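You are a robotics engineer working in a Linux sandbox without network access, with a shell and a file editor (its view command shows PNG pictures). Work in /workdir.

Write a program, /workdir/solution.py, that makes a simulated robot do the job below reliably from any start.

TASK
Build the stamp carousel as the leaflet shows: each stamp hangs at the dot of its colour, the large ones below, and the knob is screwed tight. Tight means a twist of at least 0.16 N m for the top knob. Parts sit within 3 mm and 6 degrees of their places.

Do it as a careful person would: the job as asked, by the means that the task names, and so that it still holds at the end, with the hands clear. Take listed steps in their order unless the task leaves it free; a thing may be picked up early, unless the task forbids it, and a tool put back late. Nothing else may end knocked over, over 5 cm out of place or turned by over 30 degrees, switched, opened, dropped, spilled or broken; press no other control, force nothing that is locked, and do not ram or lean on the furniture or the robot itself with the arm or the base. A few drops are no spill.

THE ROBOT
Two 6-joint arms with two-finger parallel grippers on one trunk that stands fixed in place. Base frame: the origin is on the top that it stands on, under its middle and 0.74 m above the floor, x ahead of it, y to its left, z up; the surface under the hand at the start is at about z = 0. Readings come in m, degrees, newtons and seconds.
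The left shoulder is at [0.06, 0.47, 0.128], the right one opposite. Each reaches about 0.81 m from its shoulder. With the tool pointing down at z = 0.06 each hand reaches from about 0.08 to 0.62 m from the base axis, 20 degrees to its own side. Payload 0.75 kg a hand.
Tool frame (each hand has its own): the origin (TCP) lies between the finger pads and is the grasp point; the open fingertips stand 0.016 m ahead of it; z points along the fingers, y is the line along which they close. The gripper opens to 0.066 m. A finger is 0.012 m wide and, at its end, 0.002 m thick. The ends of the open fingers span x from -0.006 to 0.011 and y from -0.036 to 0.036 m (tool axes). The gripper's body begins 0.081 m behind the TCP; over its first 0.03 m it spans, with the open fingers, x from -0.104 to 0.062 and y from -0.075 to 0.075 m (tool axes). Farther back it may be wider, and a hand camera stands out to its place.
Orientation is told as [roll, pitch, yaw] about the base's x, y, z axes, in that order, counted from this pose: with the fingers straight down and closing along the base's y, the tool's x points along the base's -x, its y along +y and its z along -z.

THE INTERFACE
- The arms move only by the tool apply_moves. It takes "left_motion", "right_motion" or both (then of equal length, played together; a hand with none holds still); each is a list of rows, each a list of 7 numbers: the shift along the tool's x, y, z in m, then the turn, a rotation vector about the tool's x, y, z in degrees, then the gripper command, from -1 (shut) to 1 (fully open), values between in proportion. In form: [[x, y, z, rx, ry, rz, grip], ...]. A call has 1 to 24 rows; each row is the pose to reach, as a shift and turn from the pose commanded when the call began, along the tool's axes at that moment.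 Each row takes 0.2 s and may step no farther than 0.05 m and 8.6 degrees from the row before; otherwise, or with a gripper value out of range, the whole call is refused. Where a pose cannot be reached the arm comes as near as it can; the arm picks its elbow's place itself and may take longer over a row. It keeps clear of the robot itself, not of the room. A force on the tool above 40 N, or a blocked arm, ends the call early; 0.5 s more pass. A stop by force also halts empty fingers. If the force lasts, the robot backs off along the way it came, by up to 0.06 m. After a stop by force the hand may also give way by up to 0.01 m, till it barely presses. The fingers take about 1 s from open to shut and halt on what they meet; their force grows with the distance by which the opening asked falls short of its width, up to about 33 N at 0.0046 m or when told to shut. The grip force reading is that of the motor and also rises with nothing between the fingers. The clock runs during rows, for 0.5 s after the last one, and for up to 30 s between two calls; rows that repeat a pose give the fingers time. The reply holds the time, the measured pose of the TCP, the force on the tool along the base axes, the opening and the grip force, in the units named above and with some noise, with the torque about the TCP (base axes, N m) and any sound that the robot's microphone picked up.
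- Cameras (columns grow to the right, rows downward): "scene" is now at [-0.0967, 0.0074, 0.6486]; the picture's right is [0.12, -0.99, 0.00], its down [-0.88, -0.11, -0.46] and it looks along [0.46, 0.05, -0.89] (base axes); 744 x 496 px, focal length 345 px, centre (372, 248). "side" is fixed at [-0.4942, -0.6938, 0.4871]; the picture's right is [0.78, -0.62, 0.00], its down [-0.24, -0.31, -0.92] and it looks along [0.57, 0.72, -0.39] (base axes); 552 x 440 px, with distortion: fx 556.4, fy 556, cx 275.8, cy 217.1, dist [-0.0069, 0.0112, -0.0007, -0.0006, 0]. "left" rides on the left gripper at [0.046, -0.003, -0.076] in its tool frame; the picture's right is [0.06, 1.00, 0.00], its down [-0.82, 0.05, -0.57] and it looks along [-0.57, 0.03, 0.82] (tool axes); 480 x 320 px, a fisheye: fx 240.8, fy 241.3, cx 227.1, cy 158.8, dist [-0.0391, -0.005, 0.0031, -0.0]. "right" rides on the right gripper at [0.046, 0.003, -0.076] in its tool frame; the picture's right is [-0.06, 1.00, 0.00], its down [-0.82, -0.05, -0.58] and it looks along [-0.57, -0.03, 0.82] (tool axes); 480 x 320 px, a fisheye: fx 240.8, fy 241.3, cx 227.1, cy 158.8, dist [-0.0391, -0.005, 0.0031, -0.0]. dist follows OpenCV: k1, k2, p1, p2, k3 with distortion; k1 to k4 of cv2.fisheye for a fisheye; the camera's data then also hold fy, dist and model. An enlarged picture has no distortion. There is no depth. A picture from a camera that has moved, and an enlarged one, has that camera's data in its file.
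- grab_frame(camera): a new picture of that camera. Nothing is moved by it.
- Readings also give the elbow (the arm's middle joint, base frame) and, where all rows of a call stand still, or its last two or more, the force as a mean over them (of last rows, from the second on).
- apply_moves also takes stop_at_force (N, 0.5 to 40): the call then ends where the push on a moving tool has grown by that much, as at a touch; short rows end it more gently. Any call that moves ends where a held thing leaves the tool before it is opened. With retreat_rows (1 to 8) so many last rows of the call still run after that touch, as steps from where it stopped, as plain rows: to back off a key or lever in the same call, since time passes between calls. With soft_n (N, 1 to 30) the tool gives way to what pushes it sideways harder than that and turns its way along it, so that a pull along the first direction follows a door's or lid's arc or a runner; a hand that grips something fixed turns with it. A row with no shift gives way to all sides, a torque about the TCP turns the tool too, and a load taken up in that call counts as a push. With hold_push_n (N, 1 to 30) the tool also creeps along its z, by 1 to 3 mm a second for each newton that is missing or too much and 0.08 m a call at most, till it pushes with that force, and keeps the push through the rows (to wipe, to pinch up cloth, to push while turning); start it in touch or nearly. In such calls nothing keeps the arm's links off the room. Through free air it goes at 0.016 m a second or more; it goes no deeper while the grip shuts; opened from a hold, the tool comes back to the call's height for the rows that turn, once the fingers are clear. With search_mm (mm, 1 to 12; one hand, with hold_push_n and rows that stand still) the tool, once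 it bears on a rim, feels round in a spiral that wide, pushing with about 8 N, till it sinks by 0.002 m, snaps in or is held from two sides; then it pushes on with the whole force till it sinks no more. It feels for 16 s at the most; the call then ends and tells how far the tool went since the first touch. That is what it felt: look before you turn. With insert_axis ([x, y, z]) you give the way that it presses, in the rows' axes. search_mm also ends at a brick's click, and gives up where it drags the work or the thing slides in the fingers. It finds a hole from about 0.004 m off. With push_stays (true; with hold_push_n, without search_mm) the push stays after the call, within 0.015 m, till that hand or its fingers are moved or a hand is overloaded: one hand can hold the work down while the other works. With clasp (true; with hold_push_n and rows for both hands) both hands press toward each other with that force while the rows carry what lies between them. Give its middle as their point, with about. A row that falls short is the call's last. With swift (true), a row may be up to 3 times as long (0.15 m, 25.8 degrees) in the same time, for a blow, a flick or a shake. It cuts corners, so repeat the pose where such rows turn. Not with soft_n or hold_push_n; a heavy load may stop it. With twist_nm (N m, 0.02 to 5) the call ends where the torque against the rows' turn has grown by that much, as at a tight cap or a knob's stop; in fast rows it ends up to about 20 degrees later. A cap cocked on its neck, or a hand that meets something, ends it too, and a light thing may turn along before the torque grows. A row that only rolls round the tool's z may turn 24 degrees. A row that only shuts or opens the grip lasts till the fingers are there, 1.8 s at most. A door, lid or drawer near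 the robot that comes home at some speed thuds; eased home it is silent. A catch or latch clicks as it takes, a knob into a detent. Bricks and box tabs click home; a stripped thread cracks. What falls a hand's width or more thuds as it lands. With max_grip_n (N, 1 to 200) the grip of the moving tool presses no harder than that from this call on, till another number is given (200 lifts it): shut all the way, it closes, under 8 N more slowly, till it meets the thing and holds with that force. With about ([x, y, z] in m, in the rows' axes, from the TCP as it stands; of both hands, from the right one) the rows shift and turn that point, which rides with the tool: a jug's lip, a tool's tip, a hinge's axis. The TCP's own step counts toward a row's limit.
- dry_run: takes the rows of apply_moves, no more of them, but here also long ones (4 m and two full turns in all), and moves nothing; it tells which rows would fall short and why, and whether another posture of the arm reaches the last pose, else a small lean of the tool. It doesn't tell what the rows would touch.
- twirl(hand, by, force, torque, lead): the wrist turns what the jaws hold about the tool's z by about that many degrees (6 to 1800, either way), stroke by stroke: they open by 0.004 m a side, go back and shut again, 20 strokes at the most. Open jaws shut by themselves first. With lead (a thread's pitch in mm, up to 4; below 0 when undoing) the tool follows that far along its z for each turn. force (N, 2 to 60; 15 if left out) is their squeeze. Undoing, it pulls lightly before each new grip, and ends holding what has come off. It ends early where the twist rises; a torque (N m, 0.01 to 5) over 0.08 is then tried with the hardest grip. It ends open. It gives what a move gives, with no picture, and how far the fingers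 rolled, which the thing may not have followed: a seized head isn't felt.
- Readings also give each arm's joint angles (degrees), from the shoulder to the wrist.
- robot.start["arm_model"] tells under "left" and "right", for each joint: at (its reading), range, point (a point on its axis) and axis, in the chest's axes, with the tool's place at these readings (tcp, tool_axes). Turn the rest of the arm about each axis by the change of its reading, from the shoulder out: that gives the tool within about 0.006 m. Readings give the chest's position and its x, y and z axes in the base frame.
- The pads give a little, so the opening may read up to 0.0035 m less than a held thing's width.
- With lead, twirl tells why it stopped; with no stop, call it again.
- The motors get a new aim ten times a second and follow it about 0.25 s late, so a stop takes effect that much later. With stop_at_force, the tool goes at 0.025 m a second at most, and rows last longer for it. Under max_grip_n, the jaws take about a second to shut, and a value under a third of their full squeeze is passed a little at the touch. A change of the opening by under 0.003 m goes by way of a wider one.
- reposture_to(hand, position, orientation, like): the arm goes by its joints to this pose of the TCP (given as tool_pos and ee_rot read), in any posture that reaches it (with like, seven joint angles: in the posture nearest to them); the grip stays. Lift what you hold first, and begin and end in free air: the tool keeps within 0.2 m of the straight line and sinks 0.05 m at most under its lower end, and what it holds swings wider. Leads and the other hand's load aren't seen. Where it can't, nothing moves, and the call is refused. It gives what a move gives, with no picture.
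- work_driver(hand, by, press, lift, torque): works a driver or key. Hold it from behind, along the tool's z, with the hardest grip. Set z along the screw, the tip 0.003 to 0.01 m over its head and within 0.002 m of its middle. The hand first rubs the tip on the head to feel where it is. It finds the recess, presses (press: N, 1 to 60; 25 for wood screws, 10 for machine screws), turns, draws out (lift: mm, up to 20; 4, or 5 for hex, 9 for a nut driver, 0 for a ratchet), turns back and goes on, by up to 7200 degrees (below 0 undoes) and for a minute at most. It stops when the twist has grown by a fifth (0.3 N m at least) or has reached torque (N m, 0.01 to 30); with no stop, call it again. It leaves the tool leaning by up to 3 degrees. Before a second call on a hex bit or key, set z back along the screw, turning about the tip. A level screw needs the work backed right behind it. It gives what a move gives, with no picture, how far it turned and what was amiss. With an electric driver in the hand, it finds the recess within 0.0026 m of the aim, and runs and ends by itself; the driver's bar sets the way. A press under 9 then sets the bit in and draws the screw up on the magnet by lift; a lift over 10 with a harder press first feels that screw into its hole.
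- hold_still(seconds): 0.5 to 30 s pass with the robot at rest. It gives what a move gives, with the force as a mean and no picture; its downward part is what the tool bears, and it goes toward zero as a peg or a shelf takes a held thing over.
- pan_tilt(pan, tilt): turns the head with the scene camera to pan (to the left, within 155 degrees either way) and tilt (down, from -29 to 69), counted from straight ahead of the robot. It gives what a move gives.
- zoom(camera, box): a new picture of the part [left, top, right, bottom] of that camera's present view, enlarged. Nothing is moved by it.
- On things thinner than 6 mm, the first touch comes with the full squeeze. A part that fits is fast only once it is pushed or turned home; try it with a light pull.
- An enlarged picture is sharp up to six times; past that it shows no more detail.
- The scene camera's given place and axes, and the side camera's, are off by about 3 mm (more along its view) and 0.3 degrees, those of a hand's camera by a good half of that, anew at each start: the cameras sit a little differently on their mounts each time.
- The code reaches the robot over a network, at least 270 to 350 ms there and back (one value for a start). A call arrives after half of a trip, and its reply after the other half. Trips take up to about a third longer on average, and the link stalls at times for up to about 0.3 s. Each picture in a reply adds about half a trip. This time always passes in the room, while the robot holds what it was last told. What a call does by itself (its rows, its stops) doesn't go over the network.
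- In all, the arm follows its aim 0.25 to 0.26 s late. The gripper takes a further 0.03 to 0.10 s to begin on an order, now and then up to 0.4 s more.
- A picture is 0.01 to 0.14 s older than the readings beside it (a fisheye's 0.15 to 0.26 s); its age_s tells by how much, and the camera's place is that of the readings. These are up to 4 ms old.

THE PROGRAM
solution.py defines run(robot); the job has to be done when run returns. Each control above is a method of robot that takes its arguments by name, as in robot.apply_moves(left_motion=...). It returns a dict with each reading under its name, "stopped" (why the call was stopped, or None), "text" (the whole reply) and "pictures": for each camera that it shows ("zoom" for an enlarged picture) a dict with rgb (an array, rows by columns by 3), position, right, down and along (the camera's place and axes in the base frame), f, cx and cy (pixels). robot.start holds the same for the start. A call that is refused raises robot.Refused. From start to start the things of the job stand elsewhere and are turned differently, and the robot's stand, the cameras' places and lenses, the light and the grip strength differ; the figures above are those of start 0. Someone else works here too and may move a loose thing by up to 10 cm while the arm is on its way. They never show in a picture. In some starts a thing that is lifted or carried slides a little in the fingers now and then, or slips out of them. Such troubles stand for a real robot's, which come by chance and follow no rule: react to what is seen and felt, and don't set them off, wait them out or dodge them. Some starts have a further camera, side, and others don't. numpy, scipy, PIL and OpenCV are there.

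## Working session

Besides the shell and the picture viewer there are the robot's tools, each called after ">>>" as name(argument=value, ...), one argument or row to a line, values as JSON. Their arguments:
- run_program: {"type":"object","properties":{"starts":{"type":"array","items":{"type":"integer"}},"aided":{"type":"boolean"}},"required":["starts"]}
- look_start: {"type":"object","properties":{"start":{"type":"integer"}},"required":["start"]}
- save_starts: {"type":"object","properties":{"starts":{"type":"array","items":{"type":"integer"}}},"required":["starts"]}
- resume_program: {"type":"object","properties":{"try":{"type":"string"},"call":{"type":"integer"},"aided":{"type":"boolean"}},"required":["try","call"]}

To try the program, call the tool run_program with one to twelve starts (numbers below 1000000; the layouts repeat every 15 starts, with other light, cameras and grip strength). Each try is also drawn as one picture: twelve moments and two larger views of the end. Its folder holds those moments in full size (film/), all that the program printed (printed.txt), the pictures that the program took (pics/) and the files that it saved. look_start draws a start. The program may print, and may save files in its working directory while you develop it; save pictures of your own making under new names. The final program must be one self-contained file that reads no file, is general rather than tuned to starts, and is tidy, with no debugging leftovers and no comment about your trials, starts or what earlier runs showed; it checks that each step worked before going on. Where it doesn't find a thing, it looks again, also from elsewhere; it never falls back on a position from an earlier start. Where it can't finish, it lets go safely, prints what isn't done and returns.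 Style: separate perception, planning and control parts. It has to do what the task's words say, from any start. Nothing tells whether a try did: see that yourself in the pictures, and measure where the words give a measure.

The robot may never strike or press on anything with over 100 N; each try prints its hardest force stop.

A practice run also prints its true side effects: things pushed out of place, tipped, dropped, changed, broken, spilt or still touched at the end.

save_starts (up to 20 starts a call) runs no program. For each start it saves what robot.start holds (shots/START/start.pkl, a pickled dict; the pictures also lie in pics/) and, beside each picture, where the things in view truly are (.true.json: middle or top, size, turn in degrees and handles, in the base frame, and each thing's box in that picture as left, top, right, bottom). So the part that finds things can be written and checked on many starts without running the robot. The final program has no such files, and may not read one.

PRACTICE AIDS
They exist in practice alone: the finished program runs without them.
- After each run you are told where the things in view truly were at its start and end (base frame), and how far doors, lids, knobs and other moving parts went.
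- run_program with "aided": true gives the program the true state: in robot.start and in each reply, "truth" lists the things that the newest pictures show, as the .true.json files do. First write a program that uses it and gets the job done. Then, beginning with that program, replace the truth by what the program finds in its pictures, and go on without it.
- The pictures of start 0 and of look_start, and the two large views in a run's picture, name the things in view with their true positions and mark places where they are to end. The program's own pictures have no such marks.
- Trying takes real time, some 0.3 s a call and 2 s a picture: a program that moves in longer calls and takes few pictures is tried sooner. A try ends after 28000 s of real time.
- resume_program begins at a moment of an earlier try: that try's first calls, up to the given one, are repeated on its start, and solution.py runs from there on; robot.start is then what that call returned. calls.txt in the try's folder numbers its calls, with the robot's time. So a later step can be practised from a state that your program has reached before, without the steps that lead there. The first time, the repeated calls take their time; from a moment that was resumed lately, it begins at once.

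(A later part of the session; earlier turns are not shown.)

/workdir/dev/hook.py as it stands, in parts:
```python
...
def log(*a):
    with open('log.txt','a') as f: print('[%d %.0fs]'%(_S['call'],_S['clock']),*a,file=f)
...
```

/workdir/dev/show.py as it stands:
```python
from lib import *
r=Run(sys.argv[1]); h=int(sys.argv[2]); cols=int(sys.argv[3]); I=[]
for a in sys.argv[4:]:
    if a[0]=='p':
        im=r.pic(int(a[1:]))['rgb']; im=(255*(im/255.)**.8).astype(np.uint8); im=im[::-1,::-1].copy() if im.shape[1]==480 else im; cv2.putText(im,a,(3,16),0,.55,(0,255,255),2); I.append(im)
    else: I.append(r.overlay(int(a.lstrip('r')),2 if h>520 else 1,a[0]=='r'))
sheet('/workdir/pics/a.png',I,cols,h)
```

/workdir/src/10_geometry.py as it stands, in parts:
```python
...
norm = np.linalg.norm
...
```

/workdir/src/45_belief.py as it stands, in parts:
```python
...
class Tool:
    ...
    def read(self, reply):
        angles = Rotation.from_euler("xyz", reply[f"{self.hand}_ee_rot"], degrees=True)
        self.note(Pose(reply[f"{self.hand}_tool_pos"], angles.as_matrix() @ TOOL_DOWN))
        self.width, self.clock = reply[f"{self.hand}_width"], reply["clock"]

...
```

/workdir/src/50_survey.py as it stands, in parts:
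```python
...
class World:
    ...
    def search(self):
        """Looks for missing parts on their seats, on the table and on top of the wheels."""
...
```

```bash
cd /workdir && cat src/40_views.py src/45_belief.py; cat dev/hook.py; cat dev/e8.py; cat dev/sum.sh; cat mk
```

```text
# =============================================================================
# Perception: pictures, and fitting shapes to their edges
# =============================================================================


class View:
    """A picture with its lens, and the camera's pose (x right, y down, z ahead)."""

    def __init__(self, picture, camera=None):
        self.camera = camera
        self.rgb = np.ascontiguousarray(picture["rgb"], np.uint8)
        self.size = np.array(self.rgb.shape[1::-1])
        self.focal = np.array([picture["f"], picture.get("fy", picture["f"])])
        self.centre = np.array([picture["cx"], picture["cy"]])
        self.fisheye = picture["dist"] if picture.get("model") == "fisheye" else None
        axes = np.c_[picture["right"], picture["down"], picture["along"]]
        self.pose = Pose(picture["position"], Rotation.from_matrix(axes).as_matrix())
        self._tones = self._ridges = None

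    def project(self, points):
        """Array coordinates (column, row) of points."""
        q = (np.asarray(points) - self.pose.p) @ self.pose.R
        if self.fisheye is None:
            plane = q[..., :2] / np.maximum(q[..., 2:], 1e-4)
        else:
            angle = np.arctan2(norm(q[..., :2], axis=-1, keepdims=True), q[..., 2:])
            plane = unit(q[..., :2]) * angle * np.polyval([*self.fisheye[::-1], 1], angle ** 2)
        return plane * self.focal + self.centre - 0.5

    def shows(self, pixels, border=3):
        return ((pixels > border) & (pixels < self.size - 1 - border)).all(-1)

    def paint(self, rim, centre):
        """The median colour somewhat inside the points of a rim, against the camera's white."""
        pixels = self.project(centre + 0.7 * (rim - centre))
        return np.median(sample(self.rgb, pixels), axis=0) / self.camera.white

    @property
    def tones(self):
        """The picture in Lab, with colour weighted up against shading."""
        if self._tones is None:
            lab = cv2.cvtColor(self.rgb.astype(np.float32) / 255, cv2.COLOR_RGB2Lab)
            self._tones = cv2.GaussianBlur(lab * np.float32([1, 1.4, 1.4]), (0, 0), 0.8)
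        return self._tones

    @property
    def ridges(self):
        """Thin edges as a field of doubled angles, of nearly equal weight, weak or strong."""
        if self._ridges is None:
            soft = cv2.GaussianBlur(self.tones, (0, 0), 0.8)
            gx, gy = (cv2.Sobel(soft, cv2.CV_32F, *d, scale=1 / 8) for d in ((1, 0), (0, 1)))
            xx, xy, yy = (gx * gx).sum(2), (gx * gy).sum(2), (gy * gy).sum(2)
            power = xx + yy
            angle = 0.5 * np.arctan2(2 * xy, xx - yy)
            u, v = np.meshgrid(*(np.arange(n, dtype=np.float32) for n in self.size))
            beside = [cv2.remap(power, u + k * np.cos(angle), v + k * np.sin(angle),
                                cv2.INTER_LINEAR) for k in (-1, 1, -3, 3)]
            crest = (power >= beside[0]) & (power >= beside[1])
            weight = crest / (power + beside[2] + beside[3] + 0.4)
            self._ridges = np.dstack([(xx - yy) * weight, 2 * xy * weight]).astype(np.float32)
        return self._ridges


def sample(image, pixels):
    """Image values at an array of (column, row) positions."""
    pixels = np.asarray(pixels, np.float32)
    grid = pixels.reshape(len(pixels), -1, 2)
    values = cv2.remap(image, grid, None, cv2.INTER_LINEAR, borderMode=cv2.BORDER_REPLICATE)
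    return values.reshape(pixels.shape[:-1] + image.shape[2:])


def colour_gap(seen, name):
    """How unlike a named paint a colour is, allowing for shade and for some sheen."""
    seen, paint = ((c - np.mean(c)) / max(np.max(c), 0.05) for c in (seen, np.array(PAINTS[name])))
    strength = np.clip(seen @ paint / max(paint @ paint, 1e-9), 0.7, 1.15)
    return norm(seen - strength * paint)


class Outline:
    """The edges that things should show in a view: points, pixels and normals in the picture.

    Things and screens are (shape, pose); screens only hide.
    """

    def __init__(self, view, things, screens=()):
        points, ways, names, owners = [], [], [], []
        for k, (shape, pose) in enumerate(things):
            p, w, n = shape.edges(pose.inv()(view.pose.p))
            points.append(pose(p))
            ways.append(w @ pose.R.T)
            names.append(n)
            owners.append(np.full(len(p), k))
        points, ways, owners = np.vstack(points), np.vstack(ways), np.concatenate(owners)
        keep = np.flatnonzero(view.shows(view.project(points)))
        for k, (shape, pose) in enumerate([*things, *screens]):
            others = keep[owners[keep] != k]
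            if len(others):
                back = pose.inv()
                keep = np.setdiff1d(keep, others[shape.hides(back(points[others]),
                                                             back(view.pose.p))])
        self.points, self.owners = points[keep], owners[keep]
        self.names = np.concatenate(names)[keep]
        self.pixels = view.project(self.points)
        self.ways = unit(view.project(self.points + 1e-4 * ways[keep]) - self.pixels)
        self.normals = self.ways[:, ::-1] * [-1, 1]

    def __len__(self):
        return len(self.points)

    def best_shifts(self, field, reach, blur, count):
        """(score, shift in pixels) for the shifts that lay this outline best on a field of edges."""
        stride = max(1, int(blur * 0.8))
        n = int(reach / stride) + 1
        pad = n * stride
        field = cv2.copyMakeBorder(field, pad, pad, pad, pad, cv2.BORDER_CONSTANT)
        score = np.zeros((2 * n + 1, 2 * n + 1), np.float32)
        chosen = np.linspace(0, len(self) - 1, min(len(self), 300)).astype(int)
        for (u, v), (nx, ny) in zip(np.rint(self.pixels[chosen]).astype(int), self.normals[chosen]):
            window = field[v:v + 2 * pad + 1:stride, u:u + 2 * pad + 1:stride]
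            score += np.maximum(window @ np.float32([nx * nx - ny * ny, 2 * nx * ny]), 0)
        shifts = np.dstack(np.meshgrid(*[np.arange(-n, n + 1) * stride] * 2))
        score *= np.maximum(1 - 0.2 * (norm(shifts, axis=2) / pad) ** 2, 0)
        peaks = score >= cv2.dilate(score, np.ones((5, 5)))
        return [(score[peaks][k], shifts[peaks][k]) for k in np.argsort(-score[peaks])[:count]]

    def offsets(self, view, reach):
        """For each point the distance along its normal to the likeliest edge, and its weight."""
        steps = np.arange(-int(reach) - 3, int(reach) + 4)
        across = self.pixels[:, None] + steps[:, None] * self.normals[:, None]
        lanes = [sample(view.tones, across + k * self.ways[:, None]) for k in (-1.3, 0, 1.3)]
        mean = sum(lanes) / 3
        slope = norm(mean[:, 2:] - mean[:, :-2], axis=2) / 2
        askew = norm(lanes[2] - lanes[0], axis=2)[:, 2:-2] / 2.6
        left, mid, right = slope[:, :-2], slope[:, 1:-1], slope[:, 2:]
        bend = np.maximum(2 * mid - left - right, 1e-6)
        place = steps[2:-2] + np.clip(0.5 * (right - left) / bend, -0.5, 0.5)
        crest = (mid >= left) & (mid >= right) & (askew < 0.5 * mid + 0.1)
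        sure = crest * mid ** 2 / (mid ** 2 + 0.7) * bend / (bend + 0.15)
        best = np.argmax(sure * mid ** 0.25 * np.exp(-(place / reach) ** 2), axis=1)
        rows = np.arange(len(best))
        return place[rows, best], sure[rows, best]


class Fit:
    """A pose found from edges: its covariance, and the share of the outline that was seen."""

    def __init__(self, guess, cov, outline, step=(0,) * 6, info=None, hits=()):
        self.guess, self.step, self.pose = guess, np.array(step), guess.moved(np.array(step))
        self.cov, self.info, self.outline = cov, info, outline
        self.support = float(np.sum(hits))
        self.share = self.support / len(hits) if self.support else 0.0


def pixel_slopes(view, points, origin):
    """How the pixels of points move with a shift and a turn about origin: (n, 2, 6)."""
    base = view.project(points)
    by_shift = np.stack([(view.project(points + 1e-5 * e) - base) / 1e-5 for e in np.eye(3)], 2)
    return np.concatenate([by_shift, np.cross((points - origin)[:, None], by_shift)], 2)


def fit_pose(view, things, guess, cov, screens=(), tries=3):
    """Finds the pose of a frame from the edges of things that are fixed in it.

    guess and cov are what is known beforehand; things are placed in that frame, screens outside.
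    """
    prior = np.linalg.inv(cov)

    def outline_at(step):
        pose = guess.moved(step)
        return Outline(view, [(shape, pose @ local) for shape, local in things], screens)

    def refine(step, reach):
        while len(outline := outline_at(step)) >= 10:
            offset, sure = outline.offsets(view, reach)
            rows = np.einsum("ni,nij->nj", outline.normals,
                             pixel_slopes(view, outline.points, guess.p + step[:3]))
            change = np.zeros(6)
            for width in (0.7 * reach, 0.45 * reach, 0.3 * reach, 0.3 * reach):
                miss = offset - rows @ change
                weight = sure / (1 + (miss / width) ** 2) ** 2
                weighted = rows.T * weight / max(1, weight.sum() / 25) / (0.4 * reach) ** 2
                info = weighted @ rows
                change += np.linalg.solve(info + prior, weighted @ miss - prior @ (step + change))
            step = step + change
            if reach <= 2:
                hits = (np.abs(offset - rows @ change) < 1.3) * np.minimum(1, 2 * sure)
                return Fit(guess, np.linalg.inv(info + prior), outline, step, info, hits)
            reach = max(2, reach * 0.72)
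        return Fit(guess, cov, outline)

    outline = outline_at(np.zeros(6))
    if len(outline) < 10:
        return Fit(guess, cov, outline)

    # The doubt splits into a shift of the whole outline and warps of it. All shifts are tried,
    # at several amounts of the largest warp.
    slopes = pixel_slopes(view, outline.points, guess.p)
    whole = slopes.mean(0)
    doubt = whole @ cov @ whole.T + np.eye(2)
    gain = cov @ whole.T @ np.linalg.inv(doubt)
    root = np.linalg.cholesky(cov - gain @ whole @ cov)
    rows = np.einsum("ni,nij->nj", outline.normals, slopes)
    _, warps, ways = np.linalg.svd(rows @ root / np.sqrt(len(rows)), full_matrices=False)
    count = min(int(warps[0] / 2), 6)
    warp = norm([warps[0] / (count + 1), *warps[1:]])
    reach, blur = min(3 * np.sqrt(norm(doubt, 2)), 160), np.clip(0.7 * warp, 1.5, 4)
    field = cv2.GaussianBlur(view.ridges, (0, 0), blur)
    starts = []
    for k in range(-count, count + 1):
        step = root @ ways[0] * 2.5 * k / (count + 0.5)
        starts += [(score * (1 - step @ prior @ step / 100), step + gain @ shift)
                   for score, shift in outline_at(step).best_shifts(field, reach, blur, tries)]
    starts.sort(key=lambda start: -start[0])
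    fits = [refine(step, np.clip(3 * warp, 5, 16)) for score, step in starts[:tries + count // 2]
            if score >= 0.7 * starts[0][0]]
    return max(fits, key=lambda fit: fit.support / (1 + fit.step @ prior @ fit.step / 100))


def box_round(view, points, margin, aspect):
    """The box of a whole picture that shows points with margin metres round them."""
    points = np.atleast_2d(points)
    pixels = view.project(points) + 0.5
    pad = margin * view.focal[0] / norm(points - view.pose.p, axis=1, keepdims=True)
    low, high = (np.clip(p, 0, view.size) for p in ((pixels - pad).min(0), (pixels + pad).max(0)))
    half = np.array([aspect, 1]) * np.clip(((high - low) / [aspect, 1]).max() / 2,
                                           view.size[1] / 12, view.size[1] / 2)
    middle = np.clip((low + high) / 2, half, view.size - half)
    return [int(round(x)) for x in (*(middle - half), *(middle + half))]


# =============================================================================
# Perception: one joint estimate of where cameras, hands and parts truly are
# =============================================================================


class Belief:
    """A Kalman filter over the small errors of all frames."""

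    def __init__(self):
        self.cov = np.zeros((0, 0))
        self.frames = []

    def enrol(self, frame, cov):
        """Adds a frame; where its errors stand in the state."""
        self.frames.append(frame)
        self.cov = block_diag(self.cov, cov)
        return slice(len(self.cov) - len(cov), len(self.cov))

    def correct(self, slopes, step, before, after):
        """Shares out a measured step whose covariance went from before to after."""
        gain = self.cov @ slopes.T @ np.linalg.inv(before)
        self.cov -= gain @ (before - after) @ gain.T
        self.cov = (self.cov + self.cov.T) / 2
        for frame in self.frames:
            frame.absorb(gain[frame.span] @ step)


class Anchor:
    """A frame that is taken as exactly known."""

    def __init__(self, belief, pose):
        self.belief, self.pose = belief, pose

    @property
    def reading(self):
        return self.pose

    def note(self, reading):
        self.pose = reading

    def slopes(self, origin):
        return np.zeros((6, len(self.belief.cov)))


class Frame:
    """A pose in a parent frame, known to within a covariance."""

    def __init__(self, parent, local, cov):
        self.belief, self.parent, self.local = parent.belief, parent, local
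        self.span = self.belief.enrol(self, cov)

    @property
    def pose(self):
        return self.parent.pose @ self.local

    def slopes(self, origin):
        """How this frame shifts, and turns about origin, with the errors of the whole state."""
        slopes = self.parent.slopes(origin)
        slopes[:, self.span] += carry_twist(self.pose.p, origin) @ turn_twist(self.parent.pose.R)
        return slopes

    def absorb(self, step):
        self.local = self.local.moved(step)

    def loosen(self, cov):
        """Adds doubt, given in the base's axes."""
        back = turn_twist(self.parent.pose.R.T)
        self.belief.cov[self.span, self.span] += back @ cov @ back.T

    def place(self, parent, local, cov):
        """Starts afresh at a pose."""
        self.parent, self.local = parent, local
        self.belief.cov[self.span] = self.belief.cov[:, self.span] = 0
        self.loosen(cov)

    def attach(self, parent):
        """Stays where it is, and moves with another parent from now on."""
        pose = self.pose
        change = np.eye(len(self.belief.cov))
        change[self.span] = turn_twist(parent.pose.R.T) @ (self.slopes(pose.p)
                                                           - parent.slopes(pose.p))
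        self.belief.cov = change @ self.belief.cov @ change.T
        self.parent, self.local = parent, parent.pose.inv() @ pose


class Tool:
    """Where a hand truly is, given the motors' angles q.

    Its errors: six joint offsets, and a passing one (play in the gears) that fades as it travels.
    """

    PASSING = spread(0.8, 0.25)

    def __init__(self, belief, start, hand):
        self.belief, self.hand, self.chain = belief, hand, Chain(start, hand)
        self.offsets, self.passing = np.zeros((2, 6))
        doubt = np.diag((np.array([0.8, 0.8, 0.8, 2, 2, 2.5]) * DEG) ** 2)
        self.span = belief.enrol(self, block_diag(doubt, self.PASSING))
        self.reading = self.q = self.width = self.clock = None
        self.barred = []
        self.read(start)

    def read(self, reply):
        angles = Rotation.from_euler("xyz", reply[f"{self.hand}_ee_rot"], degrees=True)
        self.note(Pose(reply[f"{self.hand}_tool_pos"], angles.as_matrix() @ TOOL_DOWN))
        self.width, self.clock = reply[f"{self.hand}_width"], reply["clock"]

    def note(self, reading):
        step = (self.reading or reading).step_to(reading)
        self.reading, self.q = reading, self.chain.joints(reading)
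        kept = np.exp(-(norm(step[:3]) + 0.1 * norm(step[3:]) + 3 * MM) / 0.08)
        span, cov = slice(self.span.start + 6, self.span.stop), self.belief.cov
        self.passing *= kept
        cov[span] *= kept
        cov[:, span] *= kept
        cov[span, span] += (1 - kept ** 2) * self.PASSING

    @property
    def pose(self):
        return self.pose_at(self.q)

    def pose_at(self, q):
        return self.chain.pose(q + self.offsets).moved(self.passing)

    def joints(self, pose):
        return self.chain.joints(pose.moved(-self.passing)) - self.offsets

    def slopes(self, origin):
        slopes = np.zeros((6, len(self.belief.cov)))
        slopes[:, self.span] = np.c_[self.chain.jacobian(self.q + self.offsets), np.eye(6)]
        return carry_twist(self.pose.p, origin) @ slopes

    def absorb(self, step):
        self.offsets += step[:6]
        self.passing += step[6:]


class Camera(Frame):
    """A camera on the head or on a hand, which sits a little differently from what is told."""

    def __init__(self, robot, name, carrier, cov):
        self.robot, self.name = robot, name
        self.lens = View(robot.start["pictures"][name], self)
        self.told_mount = carrier.reading.inv() @ self.lens.pose
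        super().__init__(carrier, self.told_mount, cov)
        pixels = self.lens.rgb[::4, ::4].reshape(-1, 3)
        pixels = pixels[pixels.max(1) < 250]
        self.white = np.median(pixels[pixels.min(1) >= np.percentile(pixels.min(1), 85)], axis=0)

    def view(self, points=None, margin=0.0):
        """A new picture; with points, one enlarged to show them and margin metres round them."""
        if points is None:
            picture = self.robot.grab_frame(camera=self.name)["pictures"][self.name]
        else:
            self.lens.pose = self.pose
            aspect = self.lens.size[0] / self.lens.size[1] if self.lens.fisheye is None else 1
            box = box_round(self.lens, points, margin, aspect)
            picture = self.robot.zoom(camera=self.name, box=box)["pictures"]["zoom"]
        view = View(picture, self)
        self.parent.note(view.pose @ self.told_mount.inv())
        view.pose = self.pose
        return view




# ---- development hooks
import pickle as _pk, os as _os, time as _time, traceback as _tb, io as _io, base64 as _b64, zlib as _zl
np.set_printoptions(suppress=True,linewidth=200,precision=2)
_S={'n':0,'call':0,'clock':0}
def _rec(*x):
    with open('rec.pkl','ab') as f: _pk.dump(_plain(x),f)
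_NAMES={id(v.shape):k for k,v in list(globals().items()) if isinstance(v,Kind)}
_NAMES.update({id(s):'MAST%d'%k for k,(s,p) in enumerate(MAST)})
_NAMES[id(PEG)]='PEG'
_hs=hand_shape
def hand_shape(w):
    s=_hs(w); s._w=w; return s
def _plain(x):
    if isinstance(x,Pose): return {'_':'Pose','p':x.p,'R':x.R}
    if isinstance(x,Shape): return {'_':'Shape','w':x._w} if hasattr(x,'_w') else {'_':'Shape','n':_NAMES.get(id(x))}
    if isinstance(x,Fingers): return {'_':'Fingers','w':x.sides[0][2,1]*2e-3}
    if isinstance(x,(list,tuple)): return type(x)(_plain(y) for y in x)
    if isinstance(x,dict): return {k:_plain(v) for k,v in x.items()}
    return x
def log(*a):
    with open('log.txt','a') as f: print('[%d %.0fs]'%(_S['call'],_S['clock']),*a,file=f)
def P(p): return '%s tilt %.1f yaw %.1f'%(np.round(p.p*1e3,1),p.tilt/DEG,p.yaw/DEG)
def TR(part):
    T=[t for t in (_S['robot'].truth or []) if part.kind.name in t['name']]
    if not T: return ''
    t=min(T,key=lambda t:norm(t['centre']-part.middle)); d=(part.middle-t['centre'])*1e3
    return 'err %s true tilt %s'%(np.round(d,1),t['tilt']) if norm(d)<25 else 'no truth'
_vi=View.__init__
def _vinit(self,picture,camera=None):
    _vi(self,picture,camera); self._id=picture.get('_id')
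View.__init__=_vinit
_fit=fit_pose
def fit_pose(view,things,guess,cov,screens=(),*a,**k):
    t=_time.process_time(); f=_fit(view,things,guess,cov,screens,*a,**k); _S['n']+=1
    _rec('fit',_S['n'],getattr(view,'_id',None),view.pose,list(things),guess,cov,list(screens),f.pose,f.share,a,k)
    s=f.step
    if k.get('tries')!=1: log('      fit',_S['n'],view.camera.name,_NAMES.get(id(things[0][0]),'?'),len(things),'share %.2f n %d'%(f.share,f.support),np.round(s[:3]*1e3,1),np.round(s[3:]/DEG,1),'chi %.0f'%(s@np.linalg.solve(cov,s)),'%.1fs'%(_time.process_time()-t))
    f._n=_S['n']; return f
class _Robot:
    def __init__(s,r):
        s._r=r; s.start=r.start; s.Refused=r.Refused; s.truth=r.start.get('truth'); _S['robot']=s
        for k,p in r.start.get('pictures',{}).items(): p['_id']='s'+k
        _rec('start',dict(r.start))
    def __getattr__(s,name):
        def f(**kw):
            assert _S['clock']<globals().get('CAP',2200), 'dev cap'
            try: r=getattr(s._r,name)(**kw)
            except s.Refused as e: log('REFUSED',name,e); raise
            _S['call']+=1; _S['clock']=r.get('clock',_S['clock']); s.last=r
            if r.get('truth'): s.truth=r['truth']
            for p in r.get('pictures',{}).values():
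                p['_id']=_S['call']; q=dict(p); q['rgb']=cv2.imencode('.jpg',np.asarray(p['rgb']),[1,96,cv2.IMWRITE_JPEG_SAMPLING_FACTOR,cv2.IMWRITE_JPEG_SAMPLING_FACTOR_444])[1].tobytes(); _rec('pic',_S['call'],kw,q)
            _rec('call',_S['call'],name,kw,{k:v for k,v in r.items() if k!='pictures' and 'of its own' not in k})
            odd=[l for l in r['text'].split('\n') if not l.startswith(('clock','left_','right_','chest','head pan','stops so far','hardest','every row')) and 'joints allow' not in l and 'of its own' not in l and l.strip()]
            if odd and name not in('grab_frame','zoom'): log('  >>',name,' | '.join(odd)[:600])
            return r
        return f
_send=Arm.send
def _send2(self,commands,**o):
    q0=self.tool.q
    try: _send(self,commands,**o)
    finally:
        F=_S['robot'].last.get(self.hand+'_wrist_force')
        _rec('move',_S['call'],self.hand,q0,self.chain.joints(commands[-1]),self.tool.q,self.in_step and not o,self.chain.loads(self.tool.q),self.pose,F,self.tool.width)
Arm.send=_send2
def _wrap(cls,name,after=None,before=None):
    if not hasattr(cls,name): return
    g=getattr(cls,name)
    def f(self,*a,**k):
        if before: before(self,*a,**k)
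        c=_S['call']; t=_time.process_time(); r=g(self,*a,**k); _S['dc']=_S['call']-c; _S['dt']=_time.process_time()-t
        if after: after(r,self,*a,**k)
        return r
    setattr(cls,name,f)
def _st(A): return 'F %s w %.1f'%(_S['robot'].last.get(A.hand+'_wrist_force'),A.tool.width*1e3)+(' load %s %s'%(P(A.load.pose),TR(A.load)) if A.load else '')
_wrap(Arm,'settle',lambda r,A,pose,point,*a,**k: _S['dc'] and log('    settle',_S['dc'],np.round((A.pose(point)-pose(point))*1e3,1),'trim',A.trim/DEG))
_wrap(Arm,'glide',lambda r,A,*p,**k: log('    glide miss',np.round((A.pose.p-p[-1].p)*1e3,1),_st(A)))
_wrap(Arm,'travel',lambda r,A,p,**k: log('    travel',A.hand,np.round(p.p*1e3),'miss',np.round((A.pose.p-p.p)*1e3,1),'q',np.round(A.tool.q/DEG),_st(A)))
_wrap(Arm,'grip',lambda r,A,*a,**k: log('    grip',a,_S['robot'].last.get(A.hand+'_grasp_force'),_st(A)))
def _route(r,p,goal):
    Q=[p.tool.q,*r]; log('    route',[np.round(p.tool.pose_at(q).p*1e3).tolist() for q in r[:2]],'worst',[round(float(p.costs(joint_steps(p.chain,a,b,.011,6*DEG)).max()),1) for a,b in zip(Q,Q[1:])],'%.1fs'%_S['dt'])
_wrap(Planner,'route',_route)
_wrap(World,'enter',lambda r,W,v,part,fit,cov: log('  found',part.name,'fit',fit._n,'%.2f'%W.merit(v,part,fit),P(part.pose),TR(part)))
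def _sighted(r,W,v,*parts,**k):
    p=parts[0]
    if len(parts)>1: log('    offsets',v.camera.name,getattr(v.camera.parent,'offsets',np.zeros(1))/DEG)
    elif not r: log('    UNSEEN',p.name,v.camera.name)
    elif isinstance(p.parent,Wheel):
        d=p.local(UP*HEAD_BOTTOM)-UP*HEAD_BOTTOM-p.parent.hook(p); s=p.parent.slot(p); log('    hung',p.name,v.camera.name,'rad/tan/z',np.round(np.array([d@s,d@np.cross(UP,s),d[2]])*1e3,1),'tilt %.1f'%(p.local.tilt/DEG),TR(p))
    elif p.held: log('    held',p.name,v.camera.name,np.round((p.local(UP*p.kind.grip_height*MM)-p.kind.pad)*1e3,1),np.round(p.local.axis[:2]/DEG,1),TR(p))
    else: log('    seen',p.name,v.camera.name,P(p.pose),TR(p))
_wrap(World,'sight',_sighted)
class _Pk(_pk.Pickler):
    def persistent_id(s,x):
        if isinstance(x,_Robot): return 'robot'
        if isinstance(x,type) and globals().get(x.__name__) is x and x.__module__==Pose.__module__: return x.__name__
        if isinstance(x,Kind): return _NAMES[id(x.shape)]
        if isinstance(x,Shape): n=_NAMES[id(x)]; return n if n=='PEG' else 'MAST[%s][0]'%n[4:] if n[:4]=='MAST' else n+'.shape'
        if isinstance(x,Plate): return ('LARGE' if x.slots==8 else 'SMALL')+'_WHEEL.shape.pieces["plate"]'
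        if isinstance(x,np.ndarray) and x.ndim==3: return 'None'
class _Un(_pk.Unpickler):
    def persistent_load(s,x): return _S['robot'] if x=='robot' else eval(x)
def _snap(name):
    def f(job,*a,**k):
        b=_io.BytesIO(); _Pk(b).dump(job); _rec('state',_S['call'],_zl.compress(b.getvalue())); log('==',name,*[getattr(x,'name',getattr(x,'hand',x)) for x in a])
    return f
for _n in ('thread','hang_next','inspect','start_knob','recover','tighten','finish'): _wrap(Job,_n,before=_snap(_n))
for _n in ('orient','take','set_down','look_closer','spot_from'): _wrap(Handler,_n,before=lambda s,*a,_n=_n,**k: log('  --',_n,*[getattr(x,'name',getattr(x,'hand','')) for x in a]))
_wrap(Arm,'roll',lambda r,A,d: log('    roll %.0f twist %.2f'%(d,A.twist),[(t['centre'][:2],t['yaw']) for t in (_S['robot'].truth or [])[:1]]))
_wrap(World,'lose',lambda r,W,p: log('  LOSE',p.name,P(p.pose),TR(p)))
def _sb(self,m): Exception.__init__(self,m); log('SETBACK',m)
Setback.__init__=_sb
_M=[]
_wrap(World,'match',lambda r,W,v,p,*a,**k: _M.append('%s:%d %.2f/%d'%(''.join(w[:2] for w in p.name.split()[:2]),r._n,r.share,r.support)))
_wrap(World,'unseen',lambda r,W,p: log('    stock',*_M),lambda *a: _M.clear())
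def _patch(job,R):
    job.world.__dict__.setdefault('searched',False)
    for a in job.handler.arms.values(): a.tool.clock=R.start['clock']; a.__dict__.setdefault('girth',a.load.kind.grip_width*MM if a.load else .02)
def _traced(cls,name):
    g=getattr(cls,name)
    def f(*a,**k):
        try: return g(*a,**k)
        except ValueError: log(_tb.format_exc()); raise
    setattr(cls,name,f)
for _n in ('thread','hang_next','inspect','start_knob','recover','tighten'): _traced(Job,_n)
_traced(Handler,'survey')
_wrap(Handler,'take',before=lambda s,a,p,g,**k: p.standing or log('    grasp w %.1f lean %.0f'%(g.width*1e3,180-g.pose.tilt/DEG)))
def run(robot):
    R=_Robot(robot)
    try:
        if '_STATE' in globals(): _S['call']=_CALL; job=_Un(_io.BytesIO(_zl.decompress(_b64.b64decode(_STATE)))).load(); _patch(job,R)
        else: job=Job(R)
        globals().get('experiment',Job.run)(job); _snap('end')(job)
    except Exception: log(_tb.format_exc()); print(_tb.format_exc()[-300:])
    log('cpu',_time.process_time())


def experiment(job):
    rng=np.random.default_rng(int(np.asarray(_S['robot'].start['left_wrist_force']).dot([1e3,1e4,1e5])+_S['robot'].start['left_tool_pos'][0]*1e7)%2**31)
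    fate={p.name:(rng.random()<(PROB if 'stamp' in p.name else PROB2),rng.random()) for p in job.world.kit}
    follow=Arm.follow; travel=Arm.travel; flag=[0]
    def tr(self,*a,**k):
        flag[0]=1
        try: return travel(self,*a,**k)
        finally: flag[0]=0
    def fo(self,path,**k):
        p=self.load
        if flag[0] and p and fate[p.name][0] and len(path)>2:
            n=int(fate[p.name][1]**1.5*len(path)); fate[p.name]=(0,0)
            if n: follow(self,path[:n])
            log('  >> INJECT',p.name,P(p.pose))
            self.robot.apply_moves(**{self.hand+'_motion':[[0,0,0,0,0,0,2*(p.kind.grip_width+8)/66-1]]})
            path=path[n:]
        return follow(self,path,**k)
    Arm.follow=fo; Arm.travel=tr
    job.run()
PROB,PROB2=0.1,0.3
#!/bin/bash
cd /workdir/runs; for r in $1*; do echo "#### $r $(tail -1 $r/log.txt | cut -c1-40)"; grep -E "SETBACK|LOSE|>>|UNSEEN|REFUSED|Traceback|-- (set_down|look_c|spot_f)" $r/log.txt | grep -v -E "UNSEEN (foot|.* scene)" | cut -c1-${2:-170} | head -${3:-14}; done
#!/bin/bash
cd /workdir; cat src/*.py $1 dev/hook.py > solution.py; python3 -m py_compile solution.py; date
```

```bash
cd /workdir/runs && grep -h "found .*sleeve" 01[5-9]*/log.txt 020*/log.txt | grep -E "tilt (8|9)[0-9]\." | cut -c1-170 | head -20; cat ../dev/ed.py; python3 - <<'E'
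import glob,re,numpy as np
M=[];S=[]
for f in glob.glob('01[5-9]*/log.txt'):
    L=open(f).read().split('\n')
    for i,l in enumerate(L):
        if 'grip (0, 25)' in l:
            for j in range(i-1,i-4,-1):
                m=re.search(r'(glide miss|settle \d) \[([^\]]*)\]',L[j])
                if m:
                    v=np.array(m[2].split(),float); (M if m[1][0]=='g' else S).append((np.linalg.norm(v),f,L[j][:60]))
                    if m[1][0]=='g': break
for X in M,S:
    X.sort(); print(len(X),np.percentile([x[0] for x in X],[50,90,99])); print(*X[-6:],sep='\n')
E
```

```text
[40 71s]   found short sleeve fit 114 0.63 [195.4 158.3  13.9] tilt 90.3 yaw -150.5 err [  5.9   1.7 -18.2] true tilt 0
[293 447s]   found long sleeve fit 421 0.62 [129.3 153.8  14.7] tilt 90.4 yaw -148.5 err [  2.7   0.4 -22.5] true tilt 0
[287 427s]   found long sleeve fit 396 0.60 [  93.  -140.8   13.9] tilt 90.0 yaw -176.4 no truth
[305 427s]   found long sleeve fit 581 0.80 [414.2 509.1  14. ] tilt 89.8 yaw 57.8 no truth
[322 514s]   found long sleeve fit 621 0.98 [417.8 506.8  14. ] tilt 89.7 yaw 57.4 no truth
[341 546s]   found long sleeve fit 688 0.95 [420.3 507.4  14. ] tilt 89.8 yaw 57.2 no truth
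[360 579s]   found long sleeve fit 754 0.97 [420.3 507.   14. ] tilt 89.7 yaw 57.1 no truth
[397 612s]   found long sleeve fit 1004 0.87 [418.7 508.6  13.9] tilt 89.9 yaw 57.6 no truth
[414 697s]   found long sleeve fit 1045 1.00 [417.9 507.1  14. ] tilt 89.7 yaw 57.6 no truth
[433 731s]   found long sleeve fit 1109 0.94 [418.9 508.2  13.8] tilt 90.0 yaw -122.9 no truth
[452 763s]   found long sleeve fit 1178 0.96 [418.2 509.   14. ] tilt 89.7 yaw 57.5 no truth
[489 796s]   found long sleeve fit 1428 0.88 [415.9 507.7  14. ] tilt 89.8 yaw 57.6 no truth
[524 880s]   found long sleeve fit 1653 0.92 [419.9 507.5  14. ] tilt 89.7 yaw 57.2 no truth
[541 960s]   found long sleeve fit 1693 0.95 [418.8 509.9  14. ] tilt 89.8 yaw 57.6 no truth
def sub(f,a,b):
    f='/workdir/'+f; s=open(f).read(); assert s.count(a)==1,(f,a[:60],s.count(a)); open(f,'w').write(s.replace(a,b))
def cut(f,a,b,new):
    f='/workdir/'+f; s=open(f).read(); assert s.count(a)==1,(f,a,s.count(a)); i=s.index(a); j=s.index(b,i+1) if b else len(s); open(f,'w').write(s[:i]+new+s[j:])
546 [1.28062485 2.19544984 5.54416351]
(np.float64(5.631163290120435), '019_start38/log.txt', '[45 83s]     glide miss [-2.9 -1.1 -4.7] F [-1.2, 0.6, 3.5] ')
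(np.float64(5.921148537234984), '019_start38/log.txt', '[290 454s]     glide miss [2.4 1.1 5.3] F [-0.5, -12.6, 19.6')
(np.float64(6.156297588648554), '019_start35/log.txt', '[46 85s]     glide miss [-1.8 -2.1 -5.5] F [-0.5, 0.9, 3.5] ')
(np.float64(18.42118345818205), '016_start20/log.txt', '[24 54s]     glide miss [-0.6  6.3 17.3] F [0.2, 5.4, 11.5] ')
(np.float64(19.44582217341298), '019_start38/log.txt', '[27 55s]     glide miss [ 5.   3.3 18.5] F [-0.3, -6.1, 11.7')
(np.float64(20.388967605055438), '019_start35/log.txt', '[28 55s]     glide miss [-2.9  5.9 19.3] F [-1.6, 2.0, 11.2]')
298 [1.00498756 1.48660687 8.7681618 ]
(np.float64(1.9924858845171274), '019_start35/log.txt', '[49 88s]     settle 3 [-0.6 -0.  -1.9] trim [-0.11  0.05  0.')
(np.float64(2.1), '016_start20/log.txt', '[44 89s]     settle 3 [-0.9  0.6  1.8] trim [-0.08  0.12  0.')
(np.float64(8.461678320522472), '019_start38/log.txt', '[293 457s]     settle 3 [2.  2.6 7.8] trim [ 0.14  0.3   0.0')
(np.float64(18.677794302325957), '016_start20/log.txt', '[27 58s]     settle 3 [ 0.6  5.3 17.9] trim [-0.05  0.3   0.')
(np.float64(19.87687098111773), '019_start38/log.txt', '[30 58s]     settle 3 [ 4.2  4.9 18.8] trim [ 0.13  0.3   0.')
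(np.float64(20.860009587725504), '019_start35/log.txt', '[31 58s]     settle 3 [-0.9  6.8 19.7] trim [-0.14  0.3   0.')
```

```bash
cd /workdir/dev && python3 show.py 019_start40 380 3 1045 581 396 && echo ok
```

```text
ok
```

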